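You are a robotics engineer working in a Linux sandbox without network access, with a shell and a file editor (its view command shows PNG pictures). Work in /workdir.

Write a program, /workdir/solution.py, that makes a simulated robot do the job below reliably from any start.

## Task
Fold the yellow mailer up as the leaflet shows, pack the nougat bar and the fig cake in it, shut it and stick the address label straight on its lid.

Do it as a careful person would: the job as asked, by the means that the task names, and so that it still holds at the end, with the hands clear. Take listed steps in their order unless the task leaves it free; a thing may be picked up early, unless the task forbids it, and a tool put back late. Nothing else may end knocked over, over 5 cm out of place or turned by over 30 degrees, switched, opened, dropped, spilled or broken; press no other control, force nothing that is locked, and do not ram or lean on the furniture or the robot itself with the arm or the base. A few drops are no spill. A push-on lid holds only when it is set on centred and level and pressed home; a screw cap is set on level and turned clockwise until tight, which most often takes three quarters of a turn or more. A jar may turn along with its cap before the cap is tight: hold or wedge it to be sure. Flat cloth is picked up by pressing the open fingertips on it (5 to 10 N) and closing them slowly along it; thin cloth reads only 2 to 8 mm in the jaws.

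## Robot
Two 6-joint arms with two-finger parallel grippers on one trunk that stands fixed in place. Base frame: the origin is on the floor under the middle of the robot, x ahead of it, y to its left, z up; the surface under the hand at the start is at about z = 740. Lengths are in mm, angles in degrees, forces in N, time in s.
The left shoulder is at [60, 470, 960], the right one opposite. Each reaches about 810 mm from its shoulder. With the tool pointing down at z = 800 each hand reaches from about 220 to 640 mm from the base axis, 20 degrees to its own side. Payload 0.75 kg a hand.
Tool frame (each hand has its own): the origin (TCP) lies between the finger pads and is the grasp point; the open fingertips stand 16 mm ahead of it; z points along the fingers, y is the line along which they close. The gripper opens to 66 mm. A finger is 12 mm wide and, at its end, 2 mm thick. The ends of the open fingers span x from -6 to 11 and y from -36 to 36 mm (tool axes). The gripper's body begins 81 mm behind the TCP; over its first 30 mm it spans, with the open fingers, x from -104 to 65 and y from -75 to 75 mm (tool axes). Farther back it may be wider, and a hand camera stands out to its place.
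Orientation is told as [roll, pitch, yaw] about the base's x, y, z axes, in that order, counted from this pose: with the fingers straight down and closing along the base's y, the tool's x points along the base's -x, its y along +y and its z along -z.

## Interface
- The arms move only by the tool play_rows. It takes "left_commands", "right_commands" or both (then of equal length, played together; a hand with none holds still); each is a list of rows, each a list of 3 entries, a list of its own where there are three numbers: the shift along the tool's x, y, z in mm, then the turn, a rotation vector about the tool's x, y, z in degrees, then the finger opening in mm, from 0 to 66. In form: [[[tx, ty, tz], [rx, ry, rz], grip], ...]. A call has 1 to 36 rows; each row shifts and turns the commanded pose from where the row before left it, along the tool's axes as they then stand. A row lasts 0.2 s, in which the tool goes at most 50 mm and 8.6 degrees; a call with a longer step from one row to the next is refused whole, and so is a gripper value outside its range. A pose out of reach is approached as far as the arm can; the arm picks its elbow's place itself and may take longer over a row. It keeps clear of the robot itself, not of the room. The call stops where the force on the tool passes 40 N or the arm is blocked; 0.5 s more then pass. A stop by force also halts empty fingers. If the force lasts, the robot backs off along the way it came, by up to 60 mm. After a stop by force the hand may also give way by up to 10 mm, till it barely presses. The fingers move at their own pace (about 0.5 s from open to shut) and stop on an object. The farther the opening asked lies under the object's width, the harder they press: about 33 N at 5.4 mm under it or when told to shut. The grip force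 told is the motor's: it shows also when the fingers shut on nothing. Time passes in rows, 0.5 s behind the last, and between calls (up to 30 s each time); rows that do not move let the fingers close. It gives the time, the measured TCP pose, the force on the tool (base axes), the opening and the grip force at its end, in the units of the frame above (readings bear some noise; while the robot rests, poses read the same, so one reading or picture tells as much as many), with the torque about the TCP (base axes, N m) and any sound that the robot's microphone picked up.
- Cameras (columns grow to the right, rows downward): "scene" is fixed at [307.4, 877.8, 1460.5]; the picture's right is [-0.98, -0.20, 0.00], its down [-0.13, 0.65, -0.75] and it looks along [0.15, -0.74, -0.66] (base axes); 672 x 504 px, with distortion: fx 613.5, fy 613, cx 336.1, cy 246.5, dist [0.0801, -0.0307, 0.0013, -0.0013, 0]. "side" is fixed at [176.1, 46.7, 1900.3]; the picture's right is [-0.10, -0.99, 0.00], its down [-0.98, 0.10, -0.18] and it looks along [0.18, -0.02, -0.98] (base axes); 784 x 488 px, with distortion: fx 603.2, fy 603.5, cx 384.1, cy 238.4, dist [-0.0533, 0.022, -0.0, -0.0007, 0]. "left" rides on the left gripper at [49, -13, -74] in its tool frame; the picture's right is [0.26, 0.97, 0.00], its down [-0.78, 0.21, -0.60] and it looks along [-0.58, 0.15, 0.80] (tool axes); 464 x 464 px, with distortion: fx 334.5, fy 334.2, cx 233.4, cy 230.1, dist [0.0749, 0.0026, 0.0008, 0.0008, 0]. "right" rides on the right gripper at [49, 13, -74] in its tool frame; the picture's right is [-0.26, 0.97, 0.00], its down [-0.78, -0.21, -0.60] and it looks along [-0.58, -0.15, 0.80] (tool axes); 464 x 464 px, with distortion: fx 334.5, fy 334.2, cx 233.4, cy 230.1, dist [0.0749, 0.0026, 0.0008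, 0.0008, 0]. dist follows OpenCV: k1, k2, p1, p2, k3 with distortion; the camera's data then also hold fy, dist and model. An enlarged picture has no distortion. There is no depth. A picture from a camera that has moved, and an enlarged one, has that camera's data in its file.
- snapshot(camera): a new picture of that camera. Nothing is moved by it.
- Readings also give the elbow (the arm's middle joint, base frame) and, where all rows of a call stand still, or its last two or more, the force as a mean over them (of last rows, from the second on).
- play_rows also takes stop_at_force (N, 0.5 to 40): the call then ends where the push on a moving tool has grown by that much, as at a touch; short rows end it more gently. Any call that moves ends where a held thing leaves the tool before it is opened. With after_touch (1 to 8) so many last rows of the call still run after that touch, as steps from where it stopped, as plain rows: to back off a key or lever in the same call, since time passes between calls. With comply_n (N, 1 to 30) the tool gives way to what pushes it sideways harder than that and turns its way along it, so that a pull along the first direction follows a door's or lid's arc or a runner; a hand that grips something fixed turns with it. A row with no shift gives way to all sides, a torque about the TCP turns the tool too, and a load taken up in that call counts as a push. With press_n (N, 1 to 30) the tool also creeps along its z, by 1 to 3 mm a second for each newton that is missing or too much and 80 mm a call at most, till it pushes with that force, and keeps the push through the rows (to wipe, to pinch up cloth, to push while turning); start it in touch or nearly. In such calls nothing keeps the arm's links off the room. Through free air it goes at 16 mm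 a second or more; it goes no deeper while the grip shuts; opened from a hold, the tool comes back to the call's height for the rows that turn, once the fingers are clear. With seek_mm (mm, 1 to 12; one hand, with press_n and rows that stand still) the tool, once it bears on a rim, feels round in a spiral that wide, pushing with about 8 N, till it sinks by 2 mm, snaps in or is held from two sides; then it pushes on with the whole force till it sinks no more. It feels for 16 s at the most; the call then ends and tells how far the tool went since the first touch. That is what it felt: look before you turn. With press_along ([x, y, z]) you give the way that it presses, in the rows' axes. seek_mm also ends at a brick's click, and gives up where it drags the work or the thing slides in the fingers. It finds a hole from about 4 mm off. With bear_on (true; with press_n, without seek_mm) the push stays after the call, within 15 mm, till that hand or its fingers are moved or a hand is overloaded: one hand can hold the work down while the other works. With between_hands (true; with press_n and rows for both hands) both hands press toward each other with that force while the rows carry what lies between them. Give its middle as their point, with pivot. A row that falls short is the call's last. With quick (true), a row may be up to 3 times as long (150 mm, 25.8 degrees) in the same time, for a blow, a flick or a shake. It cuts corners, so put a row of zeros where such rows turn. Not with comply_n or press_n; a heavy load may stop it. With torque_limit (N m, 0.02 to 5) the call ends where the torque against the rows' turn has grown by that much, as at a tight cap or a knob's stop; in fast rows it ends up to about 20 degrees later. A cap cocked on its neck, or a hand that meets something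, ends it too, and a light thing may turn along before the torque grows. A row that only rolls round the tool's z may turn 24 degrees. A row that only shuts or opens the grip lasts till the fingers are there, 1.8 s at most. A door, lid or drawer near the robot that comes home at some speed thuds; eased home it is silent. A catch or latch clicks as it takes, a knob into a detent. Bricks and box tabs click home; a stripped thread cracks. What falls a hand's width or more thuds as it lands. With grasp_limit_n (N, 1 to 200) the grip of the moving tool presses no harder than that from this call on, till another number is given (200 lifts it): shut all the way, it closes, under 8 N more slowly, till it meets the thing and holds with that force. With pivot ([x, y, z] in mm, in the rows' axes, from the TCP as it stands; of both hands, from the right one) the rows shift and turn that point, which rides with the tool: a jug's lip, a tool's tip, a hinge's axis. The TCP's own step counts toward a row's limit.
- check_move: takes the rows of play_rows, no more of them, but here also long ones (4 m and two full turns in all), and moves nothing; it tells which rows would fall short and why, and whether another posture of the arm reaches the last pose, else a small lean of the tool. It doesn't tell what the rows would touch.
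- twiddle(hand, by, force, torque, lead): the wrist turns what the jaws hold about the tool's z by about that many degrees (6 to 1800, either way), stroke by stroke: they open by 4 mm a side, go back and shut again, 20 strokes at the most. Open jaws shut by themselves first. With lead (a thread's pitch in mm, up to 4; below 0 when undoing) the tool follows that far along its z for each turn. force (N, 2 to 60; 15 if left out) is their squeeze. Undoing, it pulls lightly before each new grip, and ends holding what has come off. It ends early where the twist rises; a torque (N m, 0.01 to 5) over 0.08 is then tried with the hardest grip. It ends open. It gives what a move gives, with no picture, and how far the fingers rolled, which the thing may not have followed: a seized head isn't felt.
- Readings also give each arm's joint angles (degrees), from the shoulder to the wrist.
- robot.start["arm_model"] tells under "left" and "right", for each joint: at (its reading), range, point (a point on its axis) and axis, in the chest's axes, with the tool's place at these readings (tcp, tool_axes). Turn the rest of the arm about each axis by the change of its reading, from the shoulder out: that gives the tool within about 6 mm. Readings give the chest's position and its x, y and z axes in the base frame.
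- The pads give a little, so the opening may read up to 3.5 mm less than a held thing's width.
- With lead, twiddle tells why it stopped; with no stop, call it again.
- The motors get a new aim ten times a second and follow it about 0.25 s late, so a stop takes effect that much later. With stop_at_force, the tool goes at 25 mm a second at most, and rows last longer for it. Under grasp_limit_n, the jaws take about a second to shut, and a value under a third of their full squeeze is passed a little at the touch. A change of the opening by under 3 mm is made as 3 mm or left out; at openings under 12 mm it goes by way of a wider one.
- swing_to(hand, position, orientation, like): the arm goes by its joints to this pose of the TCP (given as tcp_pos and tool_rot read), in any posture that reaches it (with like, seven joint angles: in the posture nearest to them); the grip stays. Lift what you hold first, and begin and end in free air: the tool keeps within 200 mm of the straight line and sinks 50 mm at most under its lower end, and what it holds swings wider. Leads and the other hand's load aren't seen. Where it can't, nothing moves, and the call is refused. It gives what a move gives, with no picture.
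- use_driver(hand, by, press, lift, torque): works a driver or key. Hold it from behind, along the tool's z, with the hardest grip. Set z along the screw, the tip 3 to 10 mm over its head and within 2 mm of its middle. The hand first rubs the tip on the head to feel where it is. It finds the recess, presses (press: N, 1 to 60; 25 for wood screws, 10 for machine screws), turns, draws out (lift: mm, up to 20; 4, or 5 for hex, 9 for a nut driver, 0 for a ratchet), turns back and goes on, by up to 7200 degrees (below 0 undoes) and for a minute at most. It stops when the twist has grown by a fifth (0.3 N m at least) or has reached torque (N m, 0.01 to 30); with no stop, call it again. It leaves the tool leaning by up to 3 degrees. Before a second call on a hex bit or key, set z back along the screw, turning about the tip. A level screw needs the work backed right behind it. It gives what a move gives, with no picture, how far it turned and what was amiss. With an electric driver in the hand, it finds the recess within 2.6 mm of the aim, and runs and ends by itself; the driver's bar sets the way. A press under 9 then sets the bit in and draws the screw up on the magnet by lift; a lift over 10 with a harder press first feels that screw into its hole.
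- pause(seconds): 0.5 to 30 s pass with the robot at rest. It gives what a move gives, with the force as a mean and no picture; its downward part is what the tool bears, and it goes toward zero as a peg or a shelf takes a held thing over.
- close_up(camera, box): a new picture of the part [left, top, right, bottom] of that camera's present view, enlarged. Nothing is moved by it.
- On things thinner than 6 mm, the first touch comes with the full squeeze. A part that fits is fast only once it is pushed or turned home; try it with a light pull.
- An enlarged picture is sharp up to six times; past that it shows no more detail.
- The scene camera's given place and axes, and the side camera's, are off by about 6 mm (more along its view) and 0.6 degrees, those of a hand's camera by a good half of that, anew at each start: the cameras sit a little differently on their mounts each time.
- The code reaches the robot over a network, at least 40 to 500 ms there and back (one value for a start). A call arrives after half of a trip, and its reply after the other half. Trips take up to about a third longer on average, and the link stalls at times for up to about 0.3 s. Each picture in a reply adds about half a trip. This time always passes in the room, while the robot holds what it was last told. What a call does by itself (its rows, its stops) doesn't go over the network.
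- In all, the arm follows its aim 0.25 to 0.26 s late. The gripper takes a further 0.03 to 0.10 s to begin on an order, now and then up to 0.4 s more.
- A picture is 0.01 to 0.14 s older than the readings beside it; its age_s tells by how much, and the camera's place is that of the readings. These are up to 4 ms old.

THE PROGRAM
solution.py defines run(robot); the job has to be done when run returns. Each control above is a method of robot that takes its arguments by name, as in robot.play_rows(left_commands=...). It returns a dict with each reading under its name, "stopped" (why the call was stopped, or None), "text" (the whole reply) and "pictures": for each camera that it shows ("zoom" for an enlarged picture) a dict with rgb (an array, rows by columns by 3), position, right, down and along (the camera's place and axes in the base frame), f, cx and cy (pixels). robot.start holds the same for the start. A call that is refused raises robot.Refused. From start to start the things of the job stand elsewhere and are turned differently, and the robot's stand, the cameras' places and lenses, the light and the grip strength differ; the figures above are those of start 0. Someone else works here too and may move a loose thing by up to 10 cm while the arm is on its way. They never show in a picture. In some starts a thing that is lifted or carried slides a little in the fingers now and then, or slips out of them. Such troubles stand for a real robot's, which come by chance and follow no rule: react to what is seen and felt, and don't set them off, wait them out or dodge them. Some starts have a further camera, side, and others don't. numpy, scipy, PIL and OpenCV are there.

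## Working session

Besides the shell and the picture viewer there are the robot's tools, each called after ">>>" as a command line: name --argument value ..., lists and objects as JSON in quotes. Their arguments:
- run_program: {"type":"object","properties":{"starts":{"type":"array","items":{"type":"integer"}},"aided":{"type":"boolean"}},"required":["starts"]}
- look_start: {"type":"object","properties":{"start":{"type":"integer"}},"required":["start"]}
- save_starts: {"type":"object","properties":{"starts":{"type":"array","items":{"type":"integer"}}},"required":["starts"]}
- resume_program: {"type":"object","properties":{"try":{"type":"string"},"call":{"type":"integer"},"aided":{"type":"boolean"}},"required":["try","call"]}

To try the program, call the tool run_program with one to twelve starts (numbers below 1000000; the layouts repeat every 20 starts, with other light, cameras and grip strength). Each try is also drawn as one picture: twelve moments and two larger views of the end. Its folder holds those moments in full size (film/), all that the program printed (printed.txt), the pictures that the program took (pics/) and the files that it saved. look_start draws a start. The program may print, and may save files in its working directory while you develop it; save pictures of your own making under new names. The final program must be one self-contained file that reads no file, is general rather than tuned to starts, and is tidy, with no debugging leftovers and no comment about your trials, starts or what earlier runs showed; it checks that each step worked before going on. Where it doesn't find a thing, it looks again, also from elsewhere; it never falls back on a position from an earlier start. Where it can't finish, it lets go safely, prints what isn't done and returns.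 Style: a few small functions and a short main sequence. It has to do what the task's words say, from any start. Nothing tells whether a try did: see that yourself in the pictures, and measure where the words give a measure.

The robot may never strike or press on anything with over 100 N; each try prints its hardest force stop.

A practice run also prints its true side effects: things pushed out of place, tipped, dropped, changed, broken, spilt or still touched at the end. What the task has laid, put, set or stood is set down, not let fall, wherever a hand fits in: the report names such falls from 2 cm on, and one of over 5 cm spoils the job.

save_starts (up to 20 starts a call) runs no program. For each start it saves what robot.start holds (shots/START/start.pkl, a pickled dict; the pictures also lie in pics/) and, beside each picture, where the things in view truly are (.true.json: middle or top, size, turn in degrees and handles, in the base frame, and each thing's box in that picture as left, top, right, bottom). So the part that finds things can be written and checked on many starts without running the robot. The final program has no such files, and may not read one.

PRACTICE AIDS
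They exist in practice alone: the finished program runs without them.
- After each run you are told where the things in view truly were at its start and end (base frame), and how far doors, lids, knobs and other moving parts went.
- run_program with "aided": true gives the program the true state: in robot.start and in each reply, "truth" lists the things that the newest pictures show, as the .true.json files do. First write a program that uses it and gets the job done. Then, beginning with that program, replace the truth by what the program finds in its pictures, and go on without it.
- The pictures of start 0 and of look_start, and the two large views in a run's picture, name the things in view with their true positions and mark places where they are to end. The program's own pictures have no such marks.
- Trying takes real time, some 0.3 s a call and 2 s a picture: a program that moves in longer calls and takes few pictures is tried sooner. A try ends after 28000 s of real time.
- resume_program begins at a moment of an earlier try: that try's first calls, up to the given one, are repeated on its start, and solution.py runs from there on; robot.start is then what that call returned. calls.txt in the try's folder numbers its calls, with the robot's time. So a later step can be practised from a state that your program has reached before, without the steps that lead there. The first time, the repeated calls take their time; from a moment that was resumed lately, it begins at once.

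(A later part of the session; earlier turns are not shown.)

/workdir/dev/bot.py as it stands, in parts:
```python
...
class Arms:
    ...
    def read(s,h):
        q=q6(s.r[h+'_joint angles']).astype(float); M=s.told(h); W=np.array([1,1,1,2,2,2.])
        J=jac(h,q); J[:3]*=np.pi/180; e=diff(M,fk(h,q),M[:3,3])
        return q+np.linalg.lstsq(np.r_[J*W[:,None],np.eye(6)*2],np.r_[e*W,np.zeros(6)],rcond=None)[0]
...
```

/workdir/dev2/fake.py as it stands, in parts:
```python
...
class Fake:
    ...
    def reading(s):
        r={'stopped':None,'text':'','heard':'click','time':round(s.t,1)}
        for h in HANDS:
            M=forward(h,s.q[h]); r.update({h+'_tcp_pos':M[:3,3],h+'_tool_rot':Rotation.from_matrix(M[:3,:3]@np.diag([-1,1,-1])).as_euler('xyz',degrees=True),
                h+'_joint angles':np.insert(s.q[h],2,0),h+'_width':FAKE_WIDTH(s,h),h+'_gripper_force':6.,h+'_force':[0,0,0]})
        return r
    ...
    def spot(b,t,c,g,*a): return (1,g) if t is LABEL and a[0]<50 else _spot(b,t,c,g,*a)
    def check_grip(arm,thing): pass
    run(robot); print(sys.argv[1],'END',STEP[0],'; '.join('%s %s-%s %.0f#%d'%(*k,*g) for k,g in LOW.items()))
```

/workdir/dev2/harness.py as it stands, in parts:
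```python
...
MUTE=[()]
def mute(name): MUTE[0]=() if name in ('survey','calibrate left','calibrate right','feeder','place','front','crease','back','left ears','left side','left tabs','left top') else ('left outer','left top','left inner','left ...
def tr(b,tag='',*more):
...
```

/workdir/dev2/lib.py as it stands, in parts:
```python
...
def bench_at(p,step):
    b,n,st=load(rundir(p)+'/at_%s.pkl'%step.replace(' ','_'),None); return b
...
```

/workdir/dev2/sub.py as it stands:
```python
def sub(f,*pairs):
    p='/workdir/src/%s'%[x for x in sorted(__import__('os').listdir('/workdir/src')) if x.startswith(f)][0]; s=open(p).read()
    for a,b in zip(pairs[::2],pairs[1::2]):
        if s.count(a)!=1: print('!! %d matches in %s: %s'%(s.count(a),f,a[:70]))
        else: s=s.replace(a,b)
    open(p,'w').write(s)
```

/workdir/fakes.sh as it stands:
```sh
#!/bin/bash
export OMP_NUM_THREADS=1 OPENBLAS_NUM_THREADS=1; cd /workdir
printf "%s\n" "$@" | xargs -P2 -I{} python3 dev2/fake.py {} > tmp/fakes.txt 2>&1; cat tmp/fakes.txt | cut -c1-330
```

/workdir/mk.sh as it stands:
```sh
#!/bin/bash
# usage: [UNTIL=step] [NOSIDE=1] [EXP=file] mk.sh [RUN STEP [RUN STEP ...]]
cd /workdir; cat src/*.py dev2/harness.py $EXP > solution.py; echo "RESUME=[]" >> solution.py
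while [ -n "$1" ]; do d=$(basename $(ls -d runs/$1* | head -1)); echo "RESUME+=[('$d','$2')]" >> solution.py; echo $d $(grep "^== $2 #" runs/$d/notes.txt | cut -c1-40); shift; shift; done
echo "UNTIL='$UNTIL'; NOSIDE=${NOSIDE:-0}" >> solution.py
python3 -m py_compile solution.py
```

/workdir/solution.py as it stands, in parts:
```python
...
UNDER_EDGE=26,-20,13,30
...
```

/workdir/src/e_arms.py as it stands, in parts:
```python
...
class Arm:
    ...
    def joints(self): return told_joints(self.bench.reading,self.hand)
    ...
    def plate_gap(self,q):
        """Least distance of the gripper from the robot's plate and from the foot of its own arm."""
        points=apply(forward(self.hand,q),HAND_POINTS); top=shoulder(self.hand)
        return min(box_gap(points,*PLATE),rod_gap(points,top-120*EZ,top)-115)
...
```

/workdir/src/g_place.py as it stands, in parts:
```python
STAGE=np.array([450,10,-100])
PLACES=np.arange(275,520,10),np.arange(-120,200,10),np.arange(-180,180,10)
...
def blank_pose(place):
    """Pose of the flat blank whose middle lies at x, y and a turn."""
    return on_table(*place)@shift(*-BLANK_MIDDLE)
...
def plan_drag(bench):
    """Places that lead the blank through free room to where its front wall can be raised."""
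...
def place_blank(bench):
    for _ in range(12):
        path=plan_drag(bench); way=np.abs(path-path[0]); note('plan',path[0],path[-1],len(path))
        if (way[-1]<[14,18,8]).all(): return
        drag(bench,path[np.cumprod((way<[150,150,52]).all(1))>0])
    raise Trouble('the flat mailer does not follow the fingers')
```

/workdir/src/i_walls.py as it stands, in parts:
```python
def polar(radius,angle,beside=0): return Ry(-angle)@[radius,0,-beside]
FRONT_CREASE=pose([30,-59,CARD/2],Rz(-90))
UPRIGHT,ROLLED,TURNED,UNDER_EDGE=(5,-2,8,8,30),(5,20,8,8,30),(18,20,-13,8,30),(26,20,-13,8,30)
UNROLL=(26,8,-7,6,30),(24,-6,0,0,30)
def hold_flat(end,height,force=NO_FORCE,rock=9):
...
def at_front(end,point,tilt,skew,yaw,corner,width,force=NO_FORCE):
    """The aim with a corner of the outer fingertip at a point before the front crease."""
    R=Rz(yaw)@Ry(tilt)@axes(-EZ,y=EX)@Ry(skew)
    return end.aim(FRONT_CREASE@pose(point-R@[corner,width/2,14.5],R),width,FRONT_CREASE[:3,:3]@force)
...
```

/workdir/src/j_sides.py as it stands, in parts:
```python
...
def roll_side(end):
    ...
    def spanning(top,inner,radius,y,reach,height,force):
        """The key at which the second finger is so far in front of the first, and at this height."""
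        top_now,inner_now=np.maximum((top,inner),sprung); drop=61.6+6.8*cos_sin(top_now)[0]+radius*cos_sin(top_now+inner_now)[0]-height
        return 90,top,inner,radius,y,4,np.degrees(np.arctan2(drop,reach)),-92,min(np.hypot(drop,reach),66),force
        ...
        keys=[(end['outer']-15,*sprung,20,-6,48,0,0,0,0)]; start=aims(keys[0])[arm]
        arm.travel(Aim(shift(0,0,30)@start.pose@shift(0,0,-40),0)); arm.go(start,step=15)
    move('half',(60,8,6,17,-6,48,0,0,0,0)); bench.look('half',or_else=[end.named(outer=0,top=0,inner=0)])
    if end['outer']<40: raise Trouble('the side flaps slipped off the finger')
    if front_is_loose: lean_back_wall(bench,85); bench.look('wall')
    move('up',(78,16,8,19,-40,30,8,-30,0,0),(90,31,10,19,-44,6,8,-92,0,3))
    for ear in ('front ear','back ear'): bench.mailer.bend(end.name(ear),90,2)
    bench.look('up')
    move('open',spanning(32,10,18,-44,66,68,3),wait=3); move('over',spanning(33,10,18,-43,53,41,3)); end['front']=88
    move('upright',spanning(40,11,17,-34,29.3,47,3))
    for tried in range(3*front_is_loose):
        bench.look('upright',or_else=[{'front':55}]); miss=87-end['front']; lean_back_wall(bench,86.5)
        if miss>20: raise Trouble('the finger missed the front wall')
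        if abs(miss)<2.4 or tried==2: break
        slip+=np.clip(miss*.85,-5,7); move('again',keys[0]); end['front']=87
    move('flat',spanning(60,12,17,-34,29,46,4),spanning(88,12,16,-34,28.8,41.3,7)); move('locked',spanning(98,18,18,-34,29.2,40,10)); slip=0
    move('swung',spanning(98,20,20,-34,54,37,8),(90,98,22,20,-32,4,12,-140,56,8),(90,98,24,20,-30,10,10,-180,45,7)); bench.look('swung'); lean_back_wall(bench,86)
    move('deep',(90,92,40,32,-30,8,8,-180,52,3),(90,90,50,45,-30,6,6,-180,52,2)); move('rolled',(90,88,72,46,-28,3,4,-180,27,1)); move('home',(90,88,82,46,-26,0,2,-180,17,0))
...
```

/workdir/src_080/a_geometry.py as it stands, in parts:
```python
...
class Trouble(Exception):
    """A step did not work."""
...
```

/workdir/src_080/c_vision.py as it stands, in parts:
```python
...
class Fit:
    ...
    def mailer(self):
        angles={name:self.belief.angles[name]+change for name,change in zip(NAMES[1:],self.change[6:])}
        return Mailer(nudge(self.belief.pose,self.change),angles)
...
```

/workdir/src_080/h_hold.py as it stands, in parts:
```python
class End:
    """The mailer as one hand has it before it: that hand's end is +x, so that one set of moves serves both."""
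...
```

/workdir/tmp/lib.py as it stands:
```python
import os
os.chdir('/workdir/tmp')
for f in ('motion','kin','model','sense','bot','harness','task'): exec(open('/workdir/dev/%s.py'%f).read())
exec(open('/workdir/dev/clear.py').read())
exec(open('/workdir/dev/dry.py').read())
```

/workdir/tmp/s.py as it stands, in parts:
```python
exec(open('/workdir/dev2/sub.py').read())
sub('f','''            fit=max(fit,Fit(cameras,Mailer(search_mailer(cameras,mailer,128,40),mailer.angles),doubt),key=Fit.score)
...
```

```bash
cd /workdir && cat > tmp/ed.py <<'E'
exec(open('/workdir/dev2/sub.py').read())
sub('i',"(18,20,-13,8,30),(26,20,-13,8,30)\nUNROLL=(26,8,-7,6,30),","(16,20,-12,8,30),(20,18,-11,8,30)\nUNROLL=(23,8,-6,6,30),")
sub('g',"STAGE=np.array([450,10,-100])","STAGE=np.array([458,10,-102])","(way[-1]<[14,18,8])","(way[-1]<[12,18,8])")
E
python3 tmp/ed.py; cat > tmp/t1.py <<'E'
exec(open('/workdir/dev2/lib.py').read())
for r in (111,113,115,116,117,119,141,142,143,145,146,149):
    b=bench_at('080_start%d'%r,'front'); end=End(b,'left'); p=plan_drag(b)[-1]; b.mailer.pose=blank_pose(p-[10,0,0]); q=None; g=[]
    for key in ((0,60,*UPRIGHT),(13,60,*ROLLED),(13,60,*TURNED),(19,59.5,*UNDER_EDGE),(40,58,*UNDER_EDGE),(50,56,*UNROLL[0]),(60,52,*UNROLL[1]),(72,45,18,-15,0,-3,30)):
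        M=at_front(end,polar(key[1],key[0],1.4),*key[2:]).pose; q=b.rig.joints('left',M,q); g.append(round(end.near.plate_gap(q)))
    print(r,p,g)
E
python3 tmp/t1.py
```

```text
111 [ 455.    0. -110.] [43, 29, 32, 28, 39, 39, 53, 78]
113 [ 455.   10. -100.] [32, 24, 24, 20, 33, 32, 41, 65]
115 [ 455.   20. -110.] [47, 29, 31, 27, 38, 40, 57, 85]
116 [ 455.   10. -100.] [35, 25, 24, 19, 34, 37, 46, 71]
117 [ 455.   10. -110.] [45, 28, 29, 24, 36, 40, 56, 83]
119 [ 455.   10. -100.] [42, 33, 35, 30, 44, 44, 53, 75]
141 [ 455.   10. -100.] [39, 29, 29, 24, 40, 42, 52, 75]
142 [ 455.   10. -100.] [38, 27, 26, 21, 37, 37, 48, 74]
143 [ 455.   10. -100.] [41, 30, 30, 24, 39, 41, 52, 77]
145 [ 455.   10. -100.] [26, 16, 18, 13, 26, 24, 34, 59]
146 [ 455.   10. -110.] [52, 37, 38, 34, 44, 47, 63, 87]
149 [ 455.5   -4.2 -107.7] [46, 34, 34, 30, 41, 41, 53, 79]
```

```bash
cd /workdir && cat > exp2/inj1.py <<'E'
_lead_front=lead_front; INJ=[None]
def lead_front(end,*keys):
    if INJ[0] is None: INJ[0]={1:40,2:72}.get(round(end.bench.robot.start['left_tcp_pos'][1]*10)%5,999)
    if keys[-1][0]>=INJ[0]:
        keys=[k for k in keys if k[0]<=INJ[0]]; INJ[0]=999; _lead_front(end,*keys); raise Trouble('injected')
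    _lead_front(end,*keys)
E
sed -i "s/'left tabs',//; s/'right tabs',//" dev2/harness.py
sed -i "s/h+'_gripper_force':6./h+'_gripper_force':8./" dev2/fake.py
sed -i "s/    def check_grip(arm,thing): pass/    def check_grip(arm,thing):\n        if arm.picked_at is not None and arm.picked_at[2,2]>-.99: B=robot.blocks[thing.name]; robot.blocks[thing.name]=(shift(65,0,0)@B[0],*B[1:]); print('drawn',thing.name)/" dev2/fake.py
./mk.sh && ./fakes.sh 3 17
```

```text
drawn fig cake
3 END end front mailer-leaflet 8#66; right side right-plate 9#261; label right-feeder 3#481
drawn nougat bar
17 END end front mailer-leaflet 7#58; right side right-plate 3#263; label right-feeder 6#485
```

```bash
cd /workdir && grep -n "#26[0-9]" tmp/fake/17/notes.txt | cut -c1-60; cat > tmp/ed.py <<'E'
exec(open('/workdir/dev2/sub.py').read())
sub('j',"spanning(33,10,18,-43,53,41,3)","spanning(33 if front_is_loose else 42,10,18,-43,53,41,3)","spanning(40,11,17,-34,29.3,47,3)","spanning(40 if front_is_loose else 54,11,17,-34,29.3,47,3)")
E
python3 tmp/ed.py; ./mk.sh && ./fakes.sh 18 13
```

```text
128:look up #262 scsileri 0.96 [368 112   0 -90]  front=89 b
129: . open #263  L e[0 0 0] w8.0 g8 R e[0 0 0] w66.0 g8 cli
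130: . over #264  L e[0 0 0] w8.0 g8 R e[0 0 0] w66.0 g8 cli
131: . upright #265  L e[0 0 0] w8.0 g8 R e[0 0 0] w42.3 g8 
132: . flat #266  L e[0 0 0] w8.0 g8 R e[0 0 0] w33.8 g8 cli
133: . locked #267  L e[0 0 0] w8.0 g8 R e[0 0 0] w31.9 g8 c
134: . swung #268  L e[0 0 0] w8.0 g8 R e[0 0 0] w45.0 g8 cl
13 END end front mailer-leaflet 7#68; left ears left-fig cake 6#127; label right-feeder 6#461
raked fig cake
18 END end front mailer-leaflet 8#54; left ears left-nougat bar 9#123; left side left-nougat bar 2#138; right side right-plate 10#255; label right-feeder 3#471
```

```bash
cd /workdir && NOSIDE=2 EXP=exp2/inj1.py ./mk.sh
```

```text
(no output)
```

>>> run_program --starts '[163,157,158,153,155,169,161,164,167,170,172,174]' --aided true

```text
start 163: the program ran to its end; ended at 962 s after 547 calls; force stops 0; side effects: none; picture: runs/081_start163/film.png
truly, at the start (base frame, mm): yellow mailer middle [233.0, 138.0, 741.0], turned -81.0 degrees; nougat bar middle [449.0, 485.0, 748.0], turned -53.0 degrees; yellow mailer inside top [237.0, 139.0, 743.0], turned -81.0 degrees; fig cake middle [238.0, 419.0, 749.0], turned -154.0 degrees; address label middle [465.0, -336.0, 816.0], turned -73.0 degrees; yellow mailer right outer wall middle [253.0, 12.0, 741.0], turned to -0.0 degrees (shut 90.0, open 0.0); yellow mailer right wall top middle [259.0, -21.0, 741.0], turned to 0.0 degrees (shut 90.0, open 0.0); yellow mailer right back ear middle [338.0, 32.0, 741.0], turned to 0.0 degrees (shut 90.0, open 0.0); yellow mailer right inner wall middle [264.0, -53.0, 741.0], turned to 0.0 degrees (shut 90.0, open 0.0); yellow mailer right front ear middle [166.0, 4.0, 741.0], turned to -0.0 degrees (shut 90.0, open 0.0); yellow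 mailer back wall middle [320.0, 152.0, 741.0], turned to -0.0 degrees (shut 90.0, open 0.0); yellow mailer right lid wing middle [425.0, 59.0, 741.0], turned to 0.0 degrees (shut 90.0, open 0.0); yellow mailer front wall middle [146.0, 124.0, 741.0], turned to 0.0 degrees (shut 90.0, open 0.0); yellow mailer lid middle [406.0, 166.0, 741.0], turned to -0.0 degrees (shut 90.0, open 0.0); yellow mailer left back ear middle [299.0, 271.0, 741.0], turned to 0.0 degrees (shut 90.0, open 0.0); yellow mailer tuck flap middle [488.0, 180.0, 741.0], turned to -0.0 degrees (shut 90.0, open 0.0)
truly, at the end (base frame, mm): yellow mailer middle [407.0, 81.0, 741.0], turned -94.0 degrees; nougat bar middle [385.0, 81.0, 751.0], turned 86.0 degrees; fig cake middle [439.0, 84.0, 752.0], turned -94.0 degrees; address label middle [407.0, 80.0, 800.0], turned -93.0 degrees; yellow mailer left wall top middle [413.0, 176.0, 801.0], turned to 87.6 degrees (shut 90.0, open 0.0); yellow mailer left front ear middle [380.0, 178.0, 770.0], turned to 89.5 degrees (shut 90.0, open 0.0); label feeder middle [521.0, -319.0, 777.0], turned -73.0 degrees; yellow mailer left outer wall middle [413.0, 179.0, 771.0], turned to 89.5 degrees (shut 90.0, open 0.0); yellow mailer left inner wall middle [413.0, 172.0, 772.0], turned to 91.7 degrees (shut 90.0, open 0.0); yellow mailer left lid wing middle [413.0, 167.0, 776.0], turned to 92.1 degrees (shut 90.0, open 0.0); yellow mailer left back ear middle [446.0, 174.0, 769.0], turned to 89.5 degrees (shut 90.0, open 0.0); yellow mailer front wall middle [348.0, 85.0, 771.0], turned to 89.4 degrees (shut 90.0, open 0.0); yellow mailer tuck flap middle [351.0, 85.0, 770.0], turned to 88.0 degrees (shut 90.0, open 0.0); yellow mailer lid middle [408.0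, 81.0, 798.0], turned to 91.5 degrees (shut 90.0, open 0.0)
truly, parts that move: yellow mailer right outer wall turns from 90 (shut) to 0 (open) degrees: -0 at the start, -0 to 90.4 on the way, 89.6 at the end; yellow mailer right wall top turns from 90 (shut) to 0 (open) degrees: 0 at the start, -0.1 to 99.1 on the way, 93.9 at the end; yellow mailer right back ear turns from 90 (shut) to 0 (open) degrees: 0 at the start, -0.1 to 161.8 on the way, 89.5 at the end; yellow mailer right inner wall turns from 90 (shut) to 0 (open) degrees: 0 at the start, 0 to 108.1 on the way, 85.4 at the end; yellow mailer right front ear turns from 90 (shut) to 0 (open) degrees: -0 at the start, -6.1 to 160.4 on the way, 89.5 at the end; yellow mailer back wall turns from 90 (shut) to 0 (open) degrees: -0 at the start, -0 to 104.1 on the way, 90.8 at the end; yellow mailer right lid wing turns from 90 (shut) to 0 (open) degrees: 0 at the start, -4 to 172 on the way, 93.9 at the end; yellow mailer front wall turns from 90 (shut) to 0 (open) degrees: 0 at the start, 0 to 139.2 on the way, 89.4 at the end

start 157: the program ran to its end; ended at 1047 s after 701 calls; force stops 1, the hardest at 40 N; side effects: none; picture: runs/081_start157/film.png
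truly, at the start (base frame, mm): yellow mailer middle [322.0, 10.0, 741.0], turned -80.0 degrees; nougat bar middle [236.0, 471.0, 748.0], turned 7.0 degrees; yellow mailer inside top [326.0, 10.0, 743.0], turned -80.0 degrees; fig cake middle [367.0, 356.0, 749.0], turned -175.0 degrees; address label middle [292.0, -278.0, 816.0], turned -91.0 degrees; yellow mailer right outer wall middle [346.0, -116.0, 741.0], turned to -0.0 degrees (shut 90.0, open 0.0); yellow mailer back wall middle [410.0, 26.0, 741.0], turned to -0.0 degrees (shut 90.0, open 0.0); yellow mailer right back ear middle [430.0, -94.0, 741.0], turned to 0.0 degrees (shut 90.0, open 0.0); yellow mailer right wall top middle [351.0, -149.0, 741.0], turned to 0.0 degrees (shut 90.0, open 0.0); yellow mailer front wall middle [236.0, -6.0, 741.0], turned to 0.0 degrees (shut 90.0, open 0.0); yellow mailer right front ear middle [258.0, -125.0, 741.0], turned to -0.0 degrees (shut 90.0, open 0.0); yellow mailer left inner wall middle [287.0, 200.0, 741.0], turned to 0.0 degrees (shut 90.0, open 0.0); yellow mailer right inner wall middle [357.0, -180.0, 741.0], turned to 0.0 degrees (shut 90.0, open 0.0); yellow mailer lid middle [495.0, 41.0, 741.0], turned to -0.0 degrees (shut 90.0, open 0.0); yellow mailer right lid wing middle [516.0, -65.0, 741.0], turned to 0.0 degrees (shut 90.0, open 0.0); yellow mailer left wall top middle [293.0, 168.0, 741.0], turned to 0.0 degrees (shut 90.0, open 0.0)
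truly, at the end (base frame, mm): yellow mailer middle [389.0, 88.0, 741.0], turned -90.0 degrees; nougat bar middle [366.0, 90.0, 751.0], turned 89.0 degrees; yellow mailer inside top [393.0, 88.0, 743.0], turned -90.0 degrees; fig cake middle [421.0, 91.0, 752.0], turned -90.0 degrees; address label middle [391.0, 90.0, 800.0], turned -87.0 degrees; yellow mailer left wall top middle [390.0, 183.0, 800.0], turned to 92.8 degrees (shut 90.0, open 0.0); label feeder middle [349.0, -279.0, 777.0], turned -91.0 degrees; yellow mailer left front ear middle [356.0, 183.0, 770.0], turned to 89.5 degrees (shut 90.0, open 0.0); yellow mailer left outer wall middle [390.0, 187.0, 771.0], turned to 89.5 degrees (shut 90.0, open 0.0); yellow mailer left lid wing middle [390.0, 171.0, 777.0], turned to 100.9 degrees (shut 90.0, open 0.0); yellow mailer left inner wall middle [390.0, 180.0, 771.0], turned to 86.5 degrees (shut 90.0, open 0.0); yellow mailer left back ear middle [422.0, 183.0, 769.0], turned to 89.5 degrees (shut 90.0, open 0.0); yellow mailer front wall middle [330.0, 88.0, 771.0], turned to 89.3 degrees (shut 90.0, open 0.0); yellow mailer tuck flap middle [333.0, 88.0, 770.0], turned to 88.0 degrees (shut 90.0, open 0.0); yellow mailer lid middle [390.0, 88.0, 798.0], turned to 91.5 degrees (shut 90.0, open 0.0); yellow mailer back wall middle [448.0, 88.0, 771.0], turned to 90.8 degrees (shut 90.0, open 0.0)
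truly, parts that move: yellow mailer right outer wall turns from 90 (shut) to 0 (open) degrees: -0 at the start, -0 to 90.4 on the way, 89.6 at the end; yellow mailer back wall turns from 90 (shut) to 0 (open) degrees: -0 at the start, -0 to 106.7 on the way, 90.8 at the end; yellow mailer right back ear turns from 90 (shut) to 0 (open) degrees: 0 at the start, 0 to 164.8 on the way, 89.5 at the end; yellow mailer right wall top turns from 90 (shut) to 0 (open) degrees: 0 at the start, 0 to 100.2 on the way, 94 at the end; yellow mailer front wall turns from 90 (shut) to 0 (open) degrees: 0 at the start, 0 to 140.6 on the way, 89.3 at the end; yellow mailer right front ear turns from 90 (shut) to 0 (open) degrees: -0 at the start, -6.5 to 159 on the way, 89.5 at the end; yellow mailer left inner wall turns from 90 (shut) to 0 (open) degrees: 0 at the start, 0 to 109.8 on the way, 86.5 at the end; yellow mailer right inner wall turns from 90 (shut) to 0 (open) degrees: 0 at the start, 0 to 108.7 on the way, 85.3 at the end
front: stopped in row 7 (left hand): the force on the tool passed its limit at 40 N (the readings are from after the stop) (hand on the other arm); the commanded pose is now the measured one
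front: injected
cake: the fig cake is not in the fingers

start 158: the program ran to its end; ended at 651 s after 367 calls; force stops 0; side effects: none; picture: runs/081_start158/film.png
truly, at the start (base frame, mm): yellow mailer middle [332.0, 57.0, 741.0], turned -64.0 degrees; nougat bar middle [465.0, 350.0, 748.0], turned 77.0 degrees; yellow mailer inside top [335.0, 59.0, 743.0], turned -64.0 degrees; fig cake middle [233.0, 334.0, 749.0], turned 106.0 degrees; address label middle [331.0, -349.0, 816.0], turned -76.0 degrees; yellow mailer right front ear middle [306.0, -90.0, 741.0], turned to -0.0 degrees (shut 90.0, open 0.0); yellow mailer right outer wall middle [388.0, -58.0, 741.0], turned to -0.0 degrees (shut 90.0, open 0.0); yellow mailer right wall top middle [402.0, -87.0, 741.0], turned to 0.0 degrees (shut 90.0, open 0.0); yellow mailer right inner wall middle [416.0, -116.0, 741.0], turned to 0.0 degrees (shut 90.0, open 0.0); yellow mailer front wall middle [252.0, 19.0, 741.0], turned to 0.0 degrees (shut 90.0, open 0.0); yellow mailer right back ear middle [463.0, -13.0, 741.0], turned to 0.0 degrees (shut 90.0, open 0.0); yellow mailer back wall middle [411.0, 96.0, 741.0], turned to -0.0 degrees (shut 90.0, open 0.0); label feeder middle [387.0, -336.0, 777.0], turned -76.0 degrees; yellow mailer left lid wing middle [442.0, 233.0, 741.0], turned to 0.0 degrees (shut 90.0, open 0.0); yellow mailer left back ear middle [357.0, 204.0, 741.0], turned to 0.0 degrees (shut 90.0, open 0.0); yellow mailer right lid wing middle [538.0, 37.0, 741.0], turned to 0.0 degrees (shut 90.0, open 0.0)
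truly, at the end (base frame, mm): yellow mailer middle [401.0, 90.0, 741.0], turned -90.0 degrees; nougat bar middle [465.0, 350.0, 748.0], turned 77.0 degrees; yellow mailer inside top [405.0, 90.0, 743.0], turned -90.0 degrees; fig cake middle [233.0, 334.0, 749.0], turned 106.0 degrees; address label middle [331.0, -349.0, 816.0], turned -76.0 degrees; yellow mailer left front ear middle [368.0, 185.0, 770.0], turned to 89.5 degrees (shut 90.0, open 0.0); yellow mailer left outer wall middle [401.0, 188.0, 771.0], turned to 89.5 degrees (shut 90.0, open 0.0); yellow mailer left wall top middle [401.0, 185.0, 800.0], turned to 92.8 degrees (shut 90.0, open 0.0); yellow mailer left inner wall middle [401.0, 181.0, 771.0], turned to 86.5 degrees (shut 90.0, open 0.0); yellow mailer left back ear middle [434.0, 185.0, 770.0], turned to 89.5 degrees (shut 90.0, open 0.0); yellow mailer front wall middle [342.0, 90.0, 771.0], turned to 89.4 degrees (shut 90.0, open 0.0); yellow mailer left lid wing middle [439.0, 175.0, 859.0], turned to 94.4 degrees (shut 90.0, open 0.0); label feeder middle [387.0, -336.0, 777.0], turned -76.0 degrees; yellow mailer back wall middle [460.0, 90.0, 771.0], turned to 89.7 degrees (shut 90.0, open 0.0); yellow mailer lid middle [461.0, 90.0, 858.0], turned to 0.4 degrees (shut 90.0, open 0.0); yellow mailer tuck flap middle [460.0, 90.0, 941.0], turned to 0.2 degrees (shut 90.0, open 0.0)
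truly, parts that move: yellow mailer right front ear turns from 90 (shut) to 0 (open) degrees: -0 at the start, -7.8 to 159.8 on the way, 89.5 at the end; yellow mailer right outer wall turns from 90 (shut) to 0 (open) degrees: -0 at the start, -0.1 to 90.4 on the way, 89.5 at the end; yellow mailer right wall top turns from 90 (shut) to 0 (open) degrees: 0 at the start, 0 to 100.2 on the way, 92.7 at the end; yellow mailer right inner wall turns from 90 (shut) to 0 (open) degrees: 0 at the start, 0 to 111 on the way, 86.6 at the end; yellow mailer front wall turns from 90 (shut) to 0 (open) degrees: 0 at the start, 0 to 140.9 on the way, 89.4 at the end; yellow mailer right back ear turns from 90 (shut) to 0 (open) degrees: 0 at the start, 0 to 164.2 on the way, 89.5 at the end; yellow mailer back wall turns from 90 (shut) to 0 (open) degrees: -0 at the start, -0 to 105.2 on the way, 89.7 at the end; yellow mailer left lid wing turns from 90 (shut) to 0 (open) degrees: 0 at the start, 0 to 172 on the way, 94.4 at the end
cake: an arm fell short of its aim
cake: an arm fell short of its aim
cake: an arm fell short of its aim
cake: an arm fell short of its aim
cake: an arm fell short of its aim
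cake: an arm fell short of its aim

start 153: the program ran to its end; ended at 1174 s after 598 calls; force stops 0; side effects: none; picture: runs/081_start153/film.png
truly, at the start (base frame, mm): yellow mailer middle [352.0, 33.0, 741.0], turned -171.0 degrees; nougat bar middle [372.0, 493.0, 748.0], turned -62.0 degrees; yellow mailer inside top [353.0, 29.0, 743.0], turned -171.0 degrees; fig cake middle [391.0, 322.0, 749.0], turned -119.0 degrees; address label middle [344.0, -318.0, 816.0], turned -85.0 degrees; yellow mailer back wall middle [365.0, -54.0, 741.0], turned to -0.0 degrees (shut 90.0, open 0.0); yellow mailer lid middle [378.0, -140.0, 741.0], turned to -0.0 degrees (shut 90.0, open 0.0); yellow mailer right back ear middle [245.0, -71.0, 741.0], turned to 0.0 degrees (shut 90.0, open 0.0); yellow mailer right lid wing middle [271.0, -158.0, 741.0], turned to 0.0 degrees (shut 90.0, open 0.0); yellow mailer right outer wall middle [225.0, 14.0, 741.0], turned to -0.0 degrees (shut 90.0, open 0.0); yellow mailer left back ear middle [485.0, -35.0, 741.0], turned to 0.0 degrees (shut 90.0, open 0.0); yellow mailer left lid wing middle [486.0, -125.0, 741.0], turned to 0.0 degrees (shut 90.0, open 0.0); yellow mailer right wall top middle [193.0, 9.0, 741.0], turned to 0.0 degrees (shut 90.0, open 0.0); yellow mailer tuck flap middle [390.0, -223.0, 741.0], turned to -0.0 degrees (shut 90.0, open 0.0); yellow mailer left front ear middle [459.0, 137.0, 741.0], turned to -0.0 degrees (shut 90.0, open 0.0); yellow mailer left outer wall middle [478.0, 52.0, 741.0], turned to -0.0 degrees (shut 90.0, open 0.0)
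truly, at the end (base frame, mm): yellow mailer middle [406.0, 93.0, 741.0], turned -92.0 degrees; nougat bar middle [382.0, 87.0, 751.0], turned 88.0 degrees; yellow mailer inside top [410.0, 93.0, 743.0], turned -92.0 degrees; fig cake middle [433.0, 95.0, 752.0], turned -92.0 degrees; address label middle [409.0, 93.0, 800.0], turned -90.0 degrees; label feeder middle [401.0, -312.0, 777.0], turned -85.0 degrees; yellow mailer left wall top middle [410.0, 188.0, 800.0], turned to 92.6 degrees (shut 90.0, open 0.0); yellow mailer left front ear middle [377.0, 189.0, 770.0], turned to 89.5 degrees (shut 90.0, open 0.0); yellow mailer left outer wall middle [410.0, 191.0, 771.0], turned to 89.5 degrees (shut 90.0, open 0.0); yellow mailer left inner wall middle [410.0, 184.0, 771.0], turned to 86.8 degrees (shut 90.0, open 0.0); yellow mailer left lid wing middle [410.0, 178.0, 776.0], turned to 94.5 degrees (shut 90.0, open 0.0); yellow mailer left back ear middle [442.0, 187.0, 769.0], turned to 89.5 degrees (shut 90.0, open 0.0); yellow mailer front wall middle [347.0, 95.0, 771.0], turned to 89.4 degrees (shut 90.0, open 0.0); yellow mailer tuck flap middle [350.0, 95.0, 770.0], turned to 88.1 degrees (shut 90.0, open 0.0); yellow mailer lid middle [407.0, 93.0, 798.0], turned to 91.4 degrees (shut 90.0, open 0.0)
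truly, parts that move: yellow mailer back wall turns from 90 (shut) to 0 (open) degrees: -0 at the start, -0 to 106.9 on the way, 90.9 at the end; yellow mailer lid turns from 90 (shut) to 0 (open) degrees: -0 at the start, -3.3 to 91.5 on the way, 91.4 at the end; yellow mailer right back ear turns from 90 (shut) to 0 (open) degrees: 0 at the start, 0 to 160.3 on the way, 89.5 at the end; yellow mailer right lid wing turns from 90 (shut) to 0 (open) degrees: 0 at the start, -1.4 to 172 on the way, 94.4 at the end; yellow mailer right outer wall turns from 90 (shut) to 0 (open) degrees: -0 at the start, -0 to 90.4 on the way, 89.5 at the end; yellow mailer left back ear turns from 90 (shut) to 0 (open) degrees: 0 at the start, 0 to 145.6 on the way, 89.5 at the end; yellow mailer left lid wing turns from 90 (shut) to 0 (open) degrees: 0 at the start, 0 to 172 on the way, 94.5 at the end; yellow mailer right wall top turns from 90 (shut) to 0 (open) degrees: 0 at the start, 0 to 99.1 on the way, 93.3 at the end
front: the edge of the front wall slipped off the finger
front: the edge of the front wall slipped off the finger

start 155: the program ran to its end; ended at 424 s after 245 calls; force stops 1, the hardest at 40 N; side effects: none; picture: runs/081_start155/film.png
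truly, at the start (base frame, mm): yellow mailer middle [328.0, 93.0, 741.0], turned -89.0 degrees; nougat bar middle [535.0, 417.0, 748.0], turned -134.0 degrees; yellow mailer inside top [332.0, 93.0, 743.0], turned -89.0 degrees; fig cake middle [511.0, 614.0, 749.0], turned 117.0 degrees; address label middle [383.0, -261.0, 816.0], turned -93.0 degrees; yellow mailer right outer wall middle [331.0, -35.0, 741.0], turned to -0.0 degrees (shut 90.0, open 0.0); yellow mailer right front ear middle [244.0, -30.0, 741.0], turned to -0.0 degrees (shut 90.0, open 0.0); yellow mailer right wall top middle [332.0, -68.0, 741.0], turned to 0.0 degrees (shut 90.0, open 0.0); yellow mailer right inner wall middle [332.0, -100.0, 741.0], turned to 0.0 degrees (shut 90.0, open 0.0); yellow mailer front wall middle [240.0, 91.0, 741.0], turned to -0.0 degrees (shut 90.0, open 0.0); yellow mailer right back ear middle [418.0, -26.0, 741.0], turned to 0.0 degrees (shut 90.0, open 0.0); yellow mailer back wall middle [417.0, 95.0, 741.0], turned to -0.0 degrees (shut 90.0, open 0.0); yellow mailer left inner wall middle [324.0, 286.0, 741.0], turned to 0.0 degrees (shut 90.0, open 0.0); yellow mailer right lid wing middle [507.0, -12.0, 741.0], turned to 0.0 degrees (shut 90.0, open 0.0); yellow mailer left wall top middle [325.0, 254.0, 741.0], turned to 0.0 degrees (shut 90.0, open 0.0); yellow mailer left front ear middle [239.0, 212.0, 741.0], turned to -0.0 degrees (shut 90.0, open 0.0)
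truly, at the end (base frame, mm): yellow mailer middle [411.0, 45.0, 741.0], turned -110.0 degrees; nougat bar middle [535.0, 417.0, 748.0], turned -134.0 degrees; yellow mailer inside top [414.0, 44.0, 743.0], turned -110.0 degrees; fig cake middle [511.0, 614.0, 749.0], turned 117.0 degrees; address label middle [383.0, -261.0, 816.0], turned -93.0 degrees; yellow mailer left front ear middle [370.0, 189.0, 742.0], turned to 0.0 degrees (shut 90.0, open 0.0); label feeder middle [441.0, -264.0, 777.0], turned -93.0 degrees; yellow mailer left inner wall middle [477.0, 227.0, 743.0], turned to 0.0 degrees (shut 90.0, open 0.0); yellow mailer left wall top middle [466.0, 197.0, 742.0], turned to -0.0 degrees (shut 90.0, open 0.0); yellow mailer front wall middle [328.0, 76.0, 742.0], turned to 0.8 degrees (shut 90.0, open 0.0); yellow mailer left outer wall middle [455.0, 166.0, 742.0], turned to 0.6 degrees (shut 90.0, open 0.0); yellow mailer right inner wall middle [344.0, -136.0, 743.0], turned to -0.0 degrees (shut 90.0, open 0.0); yellow mailer left back ear middle [534.0, 129.0, 742.0], turned to 0.2 degrees (shut 90.0, open 0.0); yellow mailer right wall top middle [355.0, -106.0, 742.0], turned to 0.1 degrees (shut 90.0, open 0.0); yellow mailer right front ear middle [287.0, -38.0, 742.0], turned to 0.0 degrees (shut 90.0, open 0.0)
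truly, parts that move: yellow mailer right outer wall turns from 90 (shut) to 0 (open) degrees: -0 at the start, -0 to 0.7 on the way, 0.6 at the end; yellow mailer right front ear turns from 90 (shut) to 0 (open) degrees: -0 at the start, -0 to -0 on the way, 0 at the end; yellow mailer right wall top turns from 90 (shut) to 0 (open) degrees: 0 at the start, 0 to 0.1 on the way, 0.1 at the end; yellow mailer right inner wall turns from 90 (shut) to 0 (open) degrees: 0 at the start, 0 to 0 on the way, -0 at the end; yellow mailer front wall turns from 90 (shut) to 0 (open) degrees: -0 at the start, -0 to 2.3 on the way, 0.8 at the end; yellow mailer right back ear turns from 90 (shut) to 0 (open) degrees: 0 at the start, 0 to 0.1 on the way, 0.1 at the end; yellow mailer back wall turns from 90 (shut) to 0 (open) degrees: -0 at the start, -0 to 3.6 on the way, -0 at the end; yellow mailer left inner wall turns from 90 (shut) to 0 (open) degrees: 0 at the start, 0 to 0.1 on the way, 0 at the end
front: the edge of the front wall slipped off the finger
front: the edge of the front wall slipped off the finger
front: the edge of the front wall slipped off the finger
front: the edge of the front wall slipped off the finger
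front: stopped in row 7 (left hand): the force on the tool passed its limit at 40 N (the readings are from after the stop) (hand on the other arm); the commanded pose is now the measured one
front: the edge of the front wall slipped off the finger

start 169: the program ran to its end; ended at 1098 s after 618 calls; force stops 3, the hardest at 40 N; side effects: none; picture: runs/081_start169/film.png
truly, at the start (base frame, mm): yellow mailer middle [331.0, -2.0, 741.0], turned 172.0 degrees; nougat bar middle [267.0, 380.0, 748.0], turned -151.0 degrees; yellow mailer inside top [331.0, -6.0, 743.0], turned 172.0 degrees; fig cake middle [432.0, 287.0, 749.0], turned 11.0 degrees; address label middle [391.0, -366.0, 816.0], turned -63.0 degrees; yellow mailer back wall middle [319.0, -90.0, 741.0], turned to -0.0 degrees (shut 90.0, open 0.0); yellow mailer lid middle [307.0, -176.0, 741.0], turned to -0.0 degrees (shut 90.0, open 0.0); yellow mailer left back ear middle [439.0, -105.0, 741.0], turned to 0.0 degrees (shut 90.0, open 0.0); yellow mailer left lid wing middle [414.0, -192.0, 741.0], turned to 0.0 degrees (shut 90.0, open 0.0); leaflet middle [705.0, 325.0, 873.0], turned -92.0 degrees; yellow mailer left outer wall middle [458.0, -20.0, 741.0], turned to -0.0 degrees (shut 90.0, open 0.0); yellow mailer right back ear middle [199.0, -71.0, 741.0], turned to 0.0 degrees (shut 90.0, open 0.0); yellow mailer right lid wing middle [199.0, -162.0, 741.0], turned to 0.0 degrees (shut 90.0, open 0.0); yellow mailer left wall top middle [491.0, -25.0, 741.0], turned to 0.0 degrees (shut 90.0, open 0.0); yellow mailer tuck flap middle [295.0, -258.0, 741.0], turned to -0.0 degrees (shut 90.0, open 0.0); yellow mailer right outer wall middle [205.0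, 16.0, 741.0], turned to -0.0 degrees (shut 90.0, open 0.0)
truly, at the end (base frame, mm): yellow mailer middle [449.0, -11.0, 741.0], turned -91.0 degrees; nougat bar middle [267.0, 380.0, 748.0], turned -151.0 degrees; yellow mailer inside top [453.0, -11.0, 743.0], turned -91.0 degrees; fig cake middle [518.0, 267.0, 749.0], turned 10.0 degrees; address label middle [391.0, -366.0, 816.0], turned -63.0 degrees; yellow mailer left wall top middle [452.0, 125.0, 790.0], turned to 41.4 degrees (shut 90.0, open 0.0); yellow mailer left inner wall middle [451.0, 101.0, 808.0], turned to 57.7 degrees (shut 90.0, open 0.0); leaflet middle [705.0, 325.0, 873.0], turned -92.0 degrees; label feeder middle [443.0, -340.0, 777.0], turned -63.0 degrees; yellow mailer left lid wing middle [592.0, 95.0, 826.0], turned to -1.1 degrees (shut 90.0, open 0.0); yellow mailer left outer wall middle [451.0, 107.0, 764.0], turned to 49.7 degrees (shut 90.0, open 0.0); yellow mailer left back ear middle [511.0, 89.0, 779.0], turned to 76.2 degrees (shut 90.0, open 0.0); yellow mailer left front ear middle [398.0, 79.0, 779.0], turned to 103.1 degrees (shut 90.0, open 0.0); yellow mailer right inner wall middle [445.0, -204.0, 742.0], turned to -0.1 degrees (shut 90.0, open 0.0); yellow mailer right front ear middle [372.0, -130.0, 765.0], turned to -1.0 degrees (shut 90.0, open 0.0); yellow mailer lid middle [589.0, -14.0, 825.0], turned to -0.3 degrees (shut 90.0, open 0.0)
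truly, parts that move: yellow mailer back wall turns from 90 (shut) to 0 (open) degrees: -0 at the start, -0 to 106.8 on the way, 53.9 at the end; yellow mailer lid turns from 90 (shut) to 0 (open) degrees: -0 at the start, -1 to 2 on the way, -0.3 at the end; yellow mailer left back ear turns from 90 (shut) to 0 (open) degrees: 0 at the start, 0 to 147.2 on the way, 76.2 at the end; yellow mailer left lid wing turns from 90 (shut) to 0 (open) degrees: 0 at the start, -1.2 to 0.1 on the way, -1.1 at the end; yellow mailer left outer wall turns from 90 (shut) to 0 (open) degrees: -0 at the start, -0 to 90.5 on the way, 49.7 at the end; yellow mailer right back ear turns from 90 (shut) to 0 (open) degrees: 0 at the start, -16.2 to 5.6 on the way, -3.6 at the end; yellow mailer right lid wing turns from 90 (shut) to 0 (open) degrees: 0 at the start, -4 to 6.3 on the way, 1.4 at the end; yellow mailer left wall top turns from 90 (shut) to 0 (open) degrees: 0 at the start, 0 to 79.3 on the way, 41.4 at the end
front: stopped in row 7 (left hand): the force on the tool passed its limit at 40 N (the readings are from after the stop) (hand on the other arm); the commanded pose is now the measured one
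front: injected
left side: the tabs of the left wall do not click
left side: stopped in row 7 (left hand): the force on the tool passed its limit at 40 N (the readings are from after the stop); the commanded pose is now the measured one
left side: stopped in row 5 (left hand): the force on the tool passed its limit at 40 N (the readings are from after the stop); the commanded pose is now the measured one
left side: the mailer is not where it should be
left side: the mailer is not where it should be
left side: the finger missed the front wall

start 161: the program ran to its end; ended at 1097 s after 648 calls; force stops 0; side effects: nougat was dropped, not set down; nougat bar was let fall 16 cm into its place; picture: runs/081_start161/film.png
truly, at the start (base frame, mm): yellow mailer middle [514.0, -8.0, 741.0], turned 88.0 degrees; nougat bar middle [523.0, 313.0, 748.0], turned -134.0 degrees; yellow mailer inside top [510.0, -8.0, 743.0], turned 88.0 degrees; fig cake middle [381.0, 317.0, 749.0], turned 62.0 degrees; address label middle [394.0, -290.0, 816.0], turned -103.0 degrees; yellow mailer right back ear middle [430.0, 115.0, 741.0], turned to 0.0 degrees (shut 90.0, open 0.0); yellow mailer right inner wall middle [519.0, 185.0, 741.0], turned to 0.0 degrees (shut 90.0, open 0.0); yellow mailer right lid wing middle [340.0, 105.0, 741.0], turned to 0.0 degrees (shut 90.0, open 0.0); yellow mailer right wall top middle [518.0, 153.0, 741.0], turned to 0.0 degrees (shut 90.0, open 0.0); yellow mailer left lid wing middle [335.0, -112.0, 741.0], turned to 0.0 degrees (shut 90.0, open 0.0); yellow mailer tuck flap middle [255.0, -1.0, 741.0], turned to -0.0 degrees (shut 90.0, open 0.0); yellow mailer right outer wall middle [517.0, 120.0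, 741.0], turned to -0.0 degrees (shut 90.0, open 0.0); yellow mailer lid middle [339.0, -3.0, 741.0], turned to -0.0 degrees (shut 90.0, open 0.0); yellow mailer left back ear middle [424.0, -127.0, 741.0], turned to 0.0 degrees (shut 90.0, open 0.0); yellow mailer back wall middle [425.0, -6.0, 741.0], turned to -0.0 degrees (shut 90.0, open 0.0); yellow mailer right front ear middle [604.0, 111.0, 741.0], turned to -0.0 degrees (shut 90.0, open 0.0)
truly, at the end (base frame, mm): yellow mailer middle [392.0, 86.0, 741.0], turned -92.0 degrees; nougat bar middle [252.0, 120.0, 748.0], turned -93.0 degrees; yellow mailer inside top [396.0, 86.0, 743.0], turned -92.0 degrees; fig cake middle [421.0, 88.0, 752.0], turned 89.0 degrees; address label middle [394.0, -290.0, 816.0], turned -103.0 degrees; yellow mailer left lid wing middle [433.0, 171.0, 860.0], turned to 92.5 degrees (shut 90.0, open 0.0); yellow mailer left wall top middle [394.0, 181.0, 800.0], turned to 92.8 degrees (shut 90.0, open 0.0); yellow mailer left outer wall middle [394.0, 185.0, 771.0], turned to 89.5 degrees (shut 90.0, open 0.0); yellow mailer left back ear middle [427.0, 180.0, 770.0], turned to 89.5 degrees (shut 90.0, open 0.0); yellow mailer left inner wall middle [394.0, 178.0, 771.0], turned to 86.5 degrees (shut 90.0, open 0.0); label feeder middle [451.0, -303.0, 777.0], turned -103.0 degrees; yellow mailer tuck flap middle [455.0, 84.0, 941.0], turned to 0.0 degrees (shut 90.0, open 0.0); yellow mailer left front ear middle [361.0, 182.0, 770.0], turned to 89.5 degrees (shut 90.0, open 0.0); leaflet middle [748.0, 399.0, 873.0], turned -91.0 degrees; yellow mailer lid middle [453.0, 85.0, 858.0], turned to -0.8 degrees (shut 90.0, open 0.0); yellow mailer back wall middle [451.0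, 85.0, 771.0], turned to 89.4 degrees (shut 90.0, open 0.0)
truly, parts that move: yellow mailer right back ear turns from 90 (shut) to 0 (open) degrees: 0 at the start, 0 to 159 on the way, 89.5 at the end; yellow mailer right inner wall turns from 90 (shut) to 0 (open) degrees: 0 at the start, 0 to 109.3 on the way, 86.3 at the end; yellow mailer right lid wing turns from 90 (shut) to 0 (open) degrees: 0 at the start, 0 to 172 on the way, 94.2 at the end; yellow mailer right wall top turns from 90 (shut) to 0 (open) degrees: 0 at the start, -0.1 to 99.6 on the way, 93 at the end; yellow mailer left lid wing turns from 90 (shut) to 0 (open) degrees: 0 at the start, 0 to 172 on the way, 92.5 at the end; yellow mailer tuck flap turns from 90 (shut) to 0 (open) degrees: -0 at the start, -0 to -0 on the way, 0 at the end; yellow mailer right outer wall turns from 90 (shut) to 0 (open) degrees: -0 at the start, -0 to 90.4 on the way, 89.5 at the end; yellow mailer lid turns from 90 (shut) to 0 (open) degrees: -0 at the start, -4.5 to 0.9 on the way, -0.8 at the end
front: injected
nougat: the nougat bar is not in the fingers
nougat: the nougat bar is not in the fingers
nougat: the nougat bar is nowhere to be seen
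nougat: the nougat bar is nowhere to be seen
nougat: the nougat bar is nowhere to be seen
nougat: the nougat bar is nowhere to be seen

start 164: the program ran to its end; ended at 979 s after 639 calls; force stops 1, the hardest at 40 N; side effects: none; picture: runs/081_start164/film.png
truly, at the start (base frame, mm): yellow mailer middle [346.0, 89.0, 741.0], turned -155.0 degrees; nougat bar middle [496.0, 336.0, 748.0], turned 102.0 degrees; yellow mailer inside top [348.0, 86.0, 743.0], turned -155.0 degrees; fig cake middle [253.0, 360.0, 749.0], turned -156.0 degrees; address label middle [246.0, -306.0, 816.0], turned -71.0 degrees; yellow mailer right back ear middle [273.0, -41.0, 741.0], turned to 0.0 degrees (shut 90.0, open 0.0); yellow mailer right outer wall middle [230.0, 35.0, 741.0], turned to -0.0 degrees (shut 90.0, open 0.0); yellow mailer right wall top middle [200.0, 21.0, 741.0], turned to 0.0 degrees (shut 90.0, open 0.0); yellow mailer back wall middle [384.0, 9.0, 741.0], turned to -0.0 degrees (shut 90.0, open 0.0); yellow mailer right lid wing middle [323.0, -117.0, 741.0], turned to 0.0 degrees (shut 90.0, open 0.0); yellow mailer right inner wall middle [171.0, 7.0, 741.0], turned to 0.0 degrees (shut 90.0, open 0.0); yellow mailer lid middle [421.0, -70.0, 741.0], turned to -0.0 degrees (shut 90.0, open 0.0); yellow mailer right front ear middle [199.0, 117.0, 741.0], turned to -0.0 degrees (shut 90.0, open 0.0); yellow mailer front wall middle [308.0, 169.0, 741.0], turned to 0.0 degrees (shut 90.0, open 0.0); yellow mailer left back ear middle [493.0, 62.0, 741.0], turned to 0.0 degrees (shut 90.0, open 0.0); yellow mailer tuck flap middle [456.0, -145.0, 741.0], turned to -0.0 degrees (shut 90.0, open 0.0)
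truly, at the end (base frame, mm): yellow mailer middle [399.0, 93.0, 741.0], turned -92.0 degrees; nougat bar middle [377.0, 95.0, 751.0], turned -91.0 degrees; yellow mailer inside top [403.0, 93.0, 743.0], turned -92.0 degrees; fig cake middle [430.0, 94.0, 752.0], turned -91.0 degrees; address label middle [401.0, 93.0, 800.0], turned -92.0 degrees; label feeder middle [301.0, -286.0, 777.0], turned -71.0 degrees; yellow mailer left wall top middle [402.0, 188.0, 801.0], turned to 87.2 degrees (shut 90.0, open 0.0); yellow mailer left outer wall middle [402.0, 191.0, 771.0], turned to 89.5 degrees (shut 90.0, open 0.0); yellow mailer left back ear middle [434.0, 187.0, 769.0], turned to 89.5 degrees (shut 90.0, open 0.0); leaflet middle [725.0, 311.0, 873.0], turned -90.0 degrees; yellow mailer left inner wall middle [401.0, 184.0, 772.0], turned to 92.1 degrees (shut 90.0, open 0.0); yellow mailer left lid wing middle [401.0, 179.0, 776.0], turned to 92.8 degrees (shut 90.0, open 0.0); yellow mailer left front ear middle [368.0, 189.0, 770.0], turned to 89.5 degrees (shut 90.0, open 0.0); yellow mailer lid middle [399.0, 93.0, 798.0], turned to 91.1 degrees (shut 90.0, open 0.0); yellow mailer back wall middle [457.0, 91.0, 771.0], turned to 91.2 degrees (shut 90.0, open 0.0); yellow mailer tuck flap middle [342.0, 95.0, 770.0], turned to 88.5 degrees (shut 90.0, open 0.0)
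truly, parts that move: yellow mailer right back ear turns from 90 (shut) to 0 (open) degrees: 0 at the start, 0 to 157.7 on the way, 89.5 at the end; yellow mailer right outer wall turns from 90 (shut) to 0 (open) degrees: -0 at the start, -0 to 90.4 on the way, 89.5 at the end; yellow mailer right wall top turns from 90 (shut) to 0 (open) degrees: 0 at the start, 0 to 98.7 on the way, 92.9 at the end; yellow mailer back wall turns from 90 (shut) to 0 (open) degrees: -0 at the start, -0.1 to 106.5 on the way, 91.2 at the end; yellow mailer right lid wing turns from 90 (shut) to 0 (open) degrees: 0 at the start, 0 to 172 on the way, 91.9 at the end; yellow mailer right inner wall turns from 90 (shut) to 0 (open) degrees: 0 at the start, 0 to 107.8 on the way, 86.4 at the end; yellow mailer lid turns from 90 (shut) to 0 (open) degrees: -0 at the start, -4.1 to 91.5 on the way, 91.1 at the end; yellow mailer right front ear turns from 90 (shut) to 0 (open) degrees: -0 at the start, -6.2 to 160.9 on the way, 89.5 at the end
front: stopped in row 7 (left hand): the force on the tool passed its limit at 40 N (the readings are from after the stop) (hand on the other arm); the commanded pose is now the measured one
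front: injected

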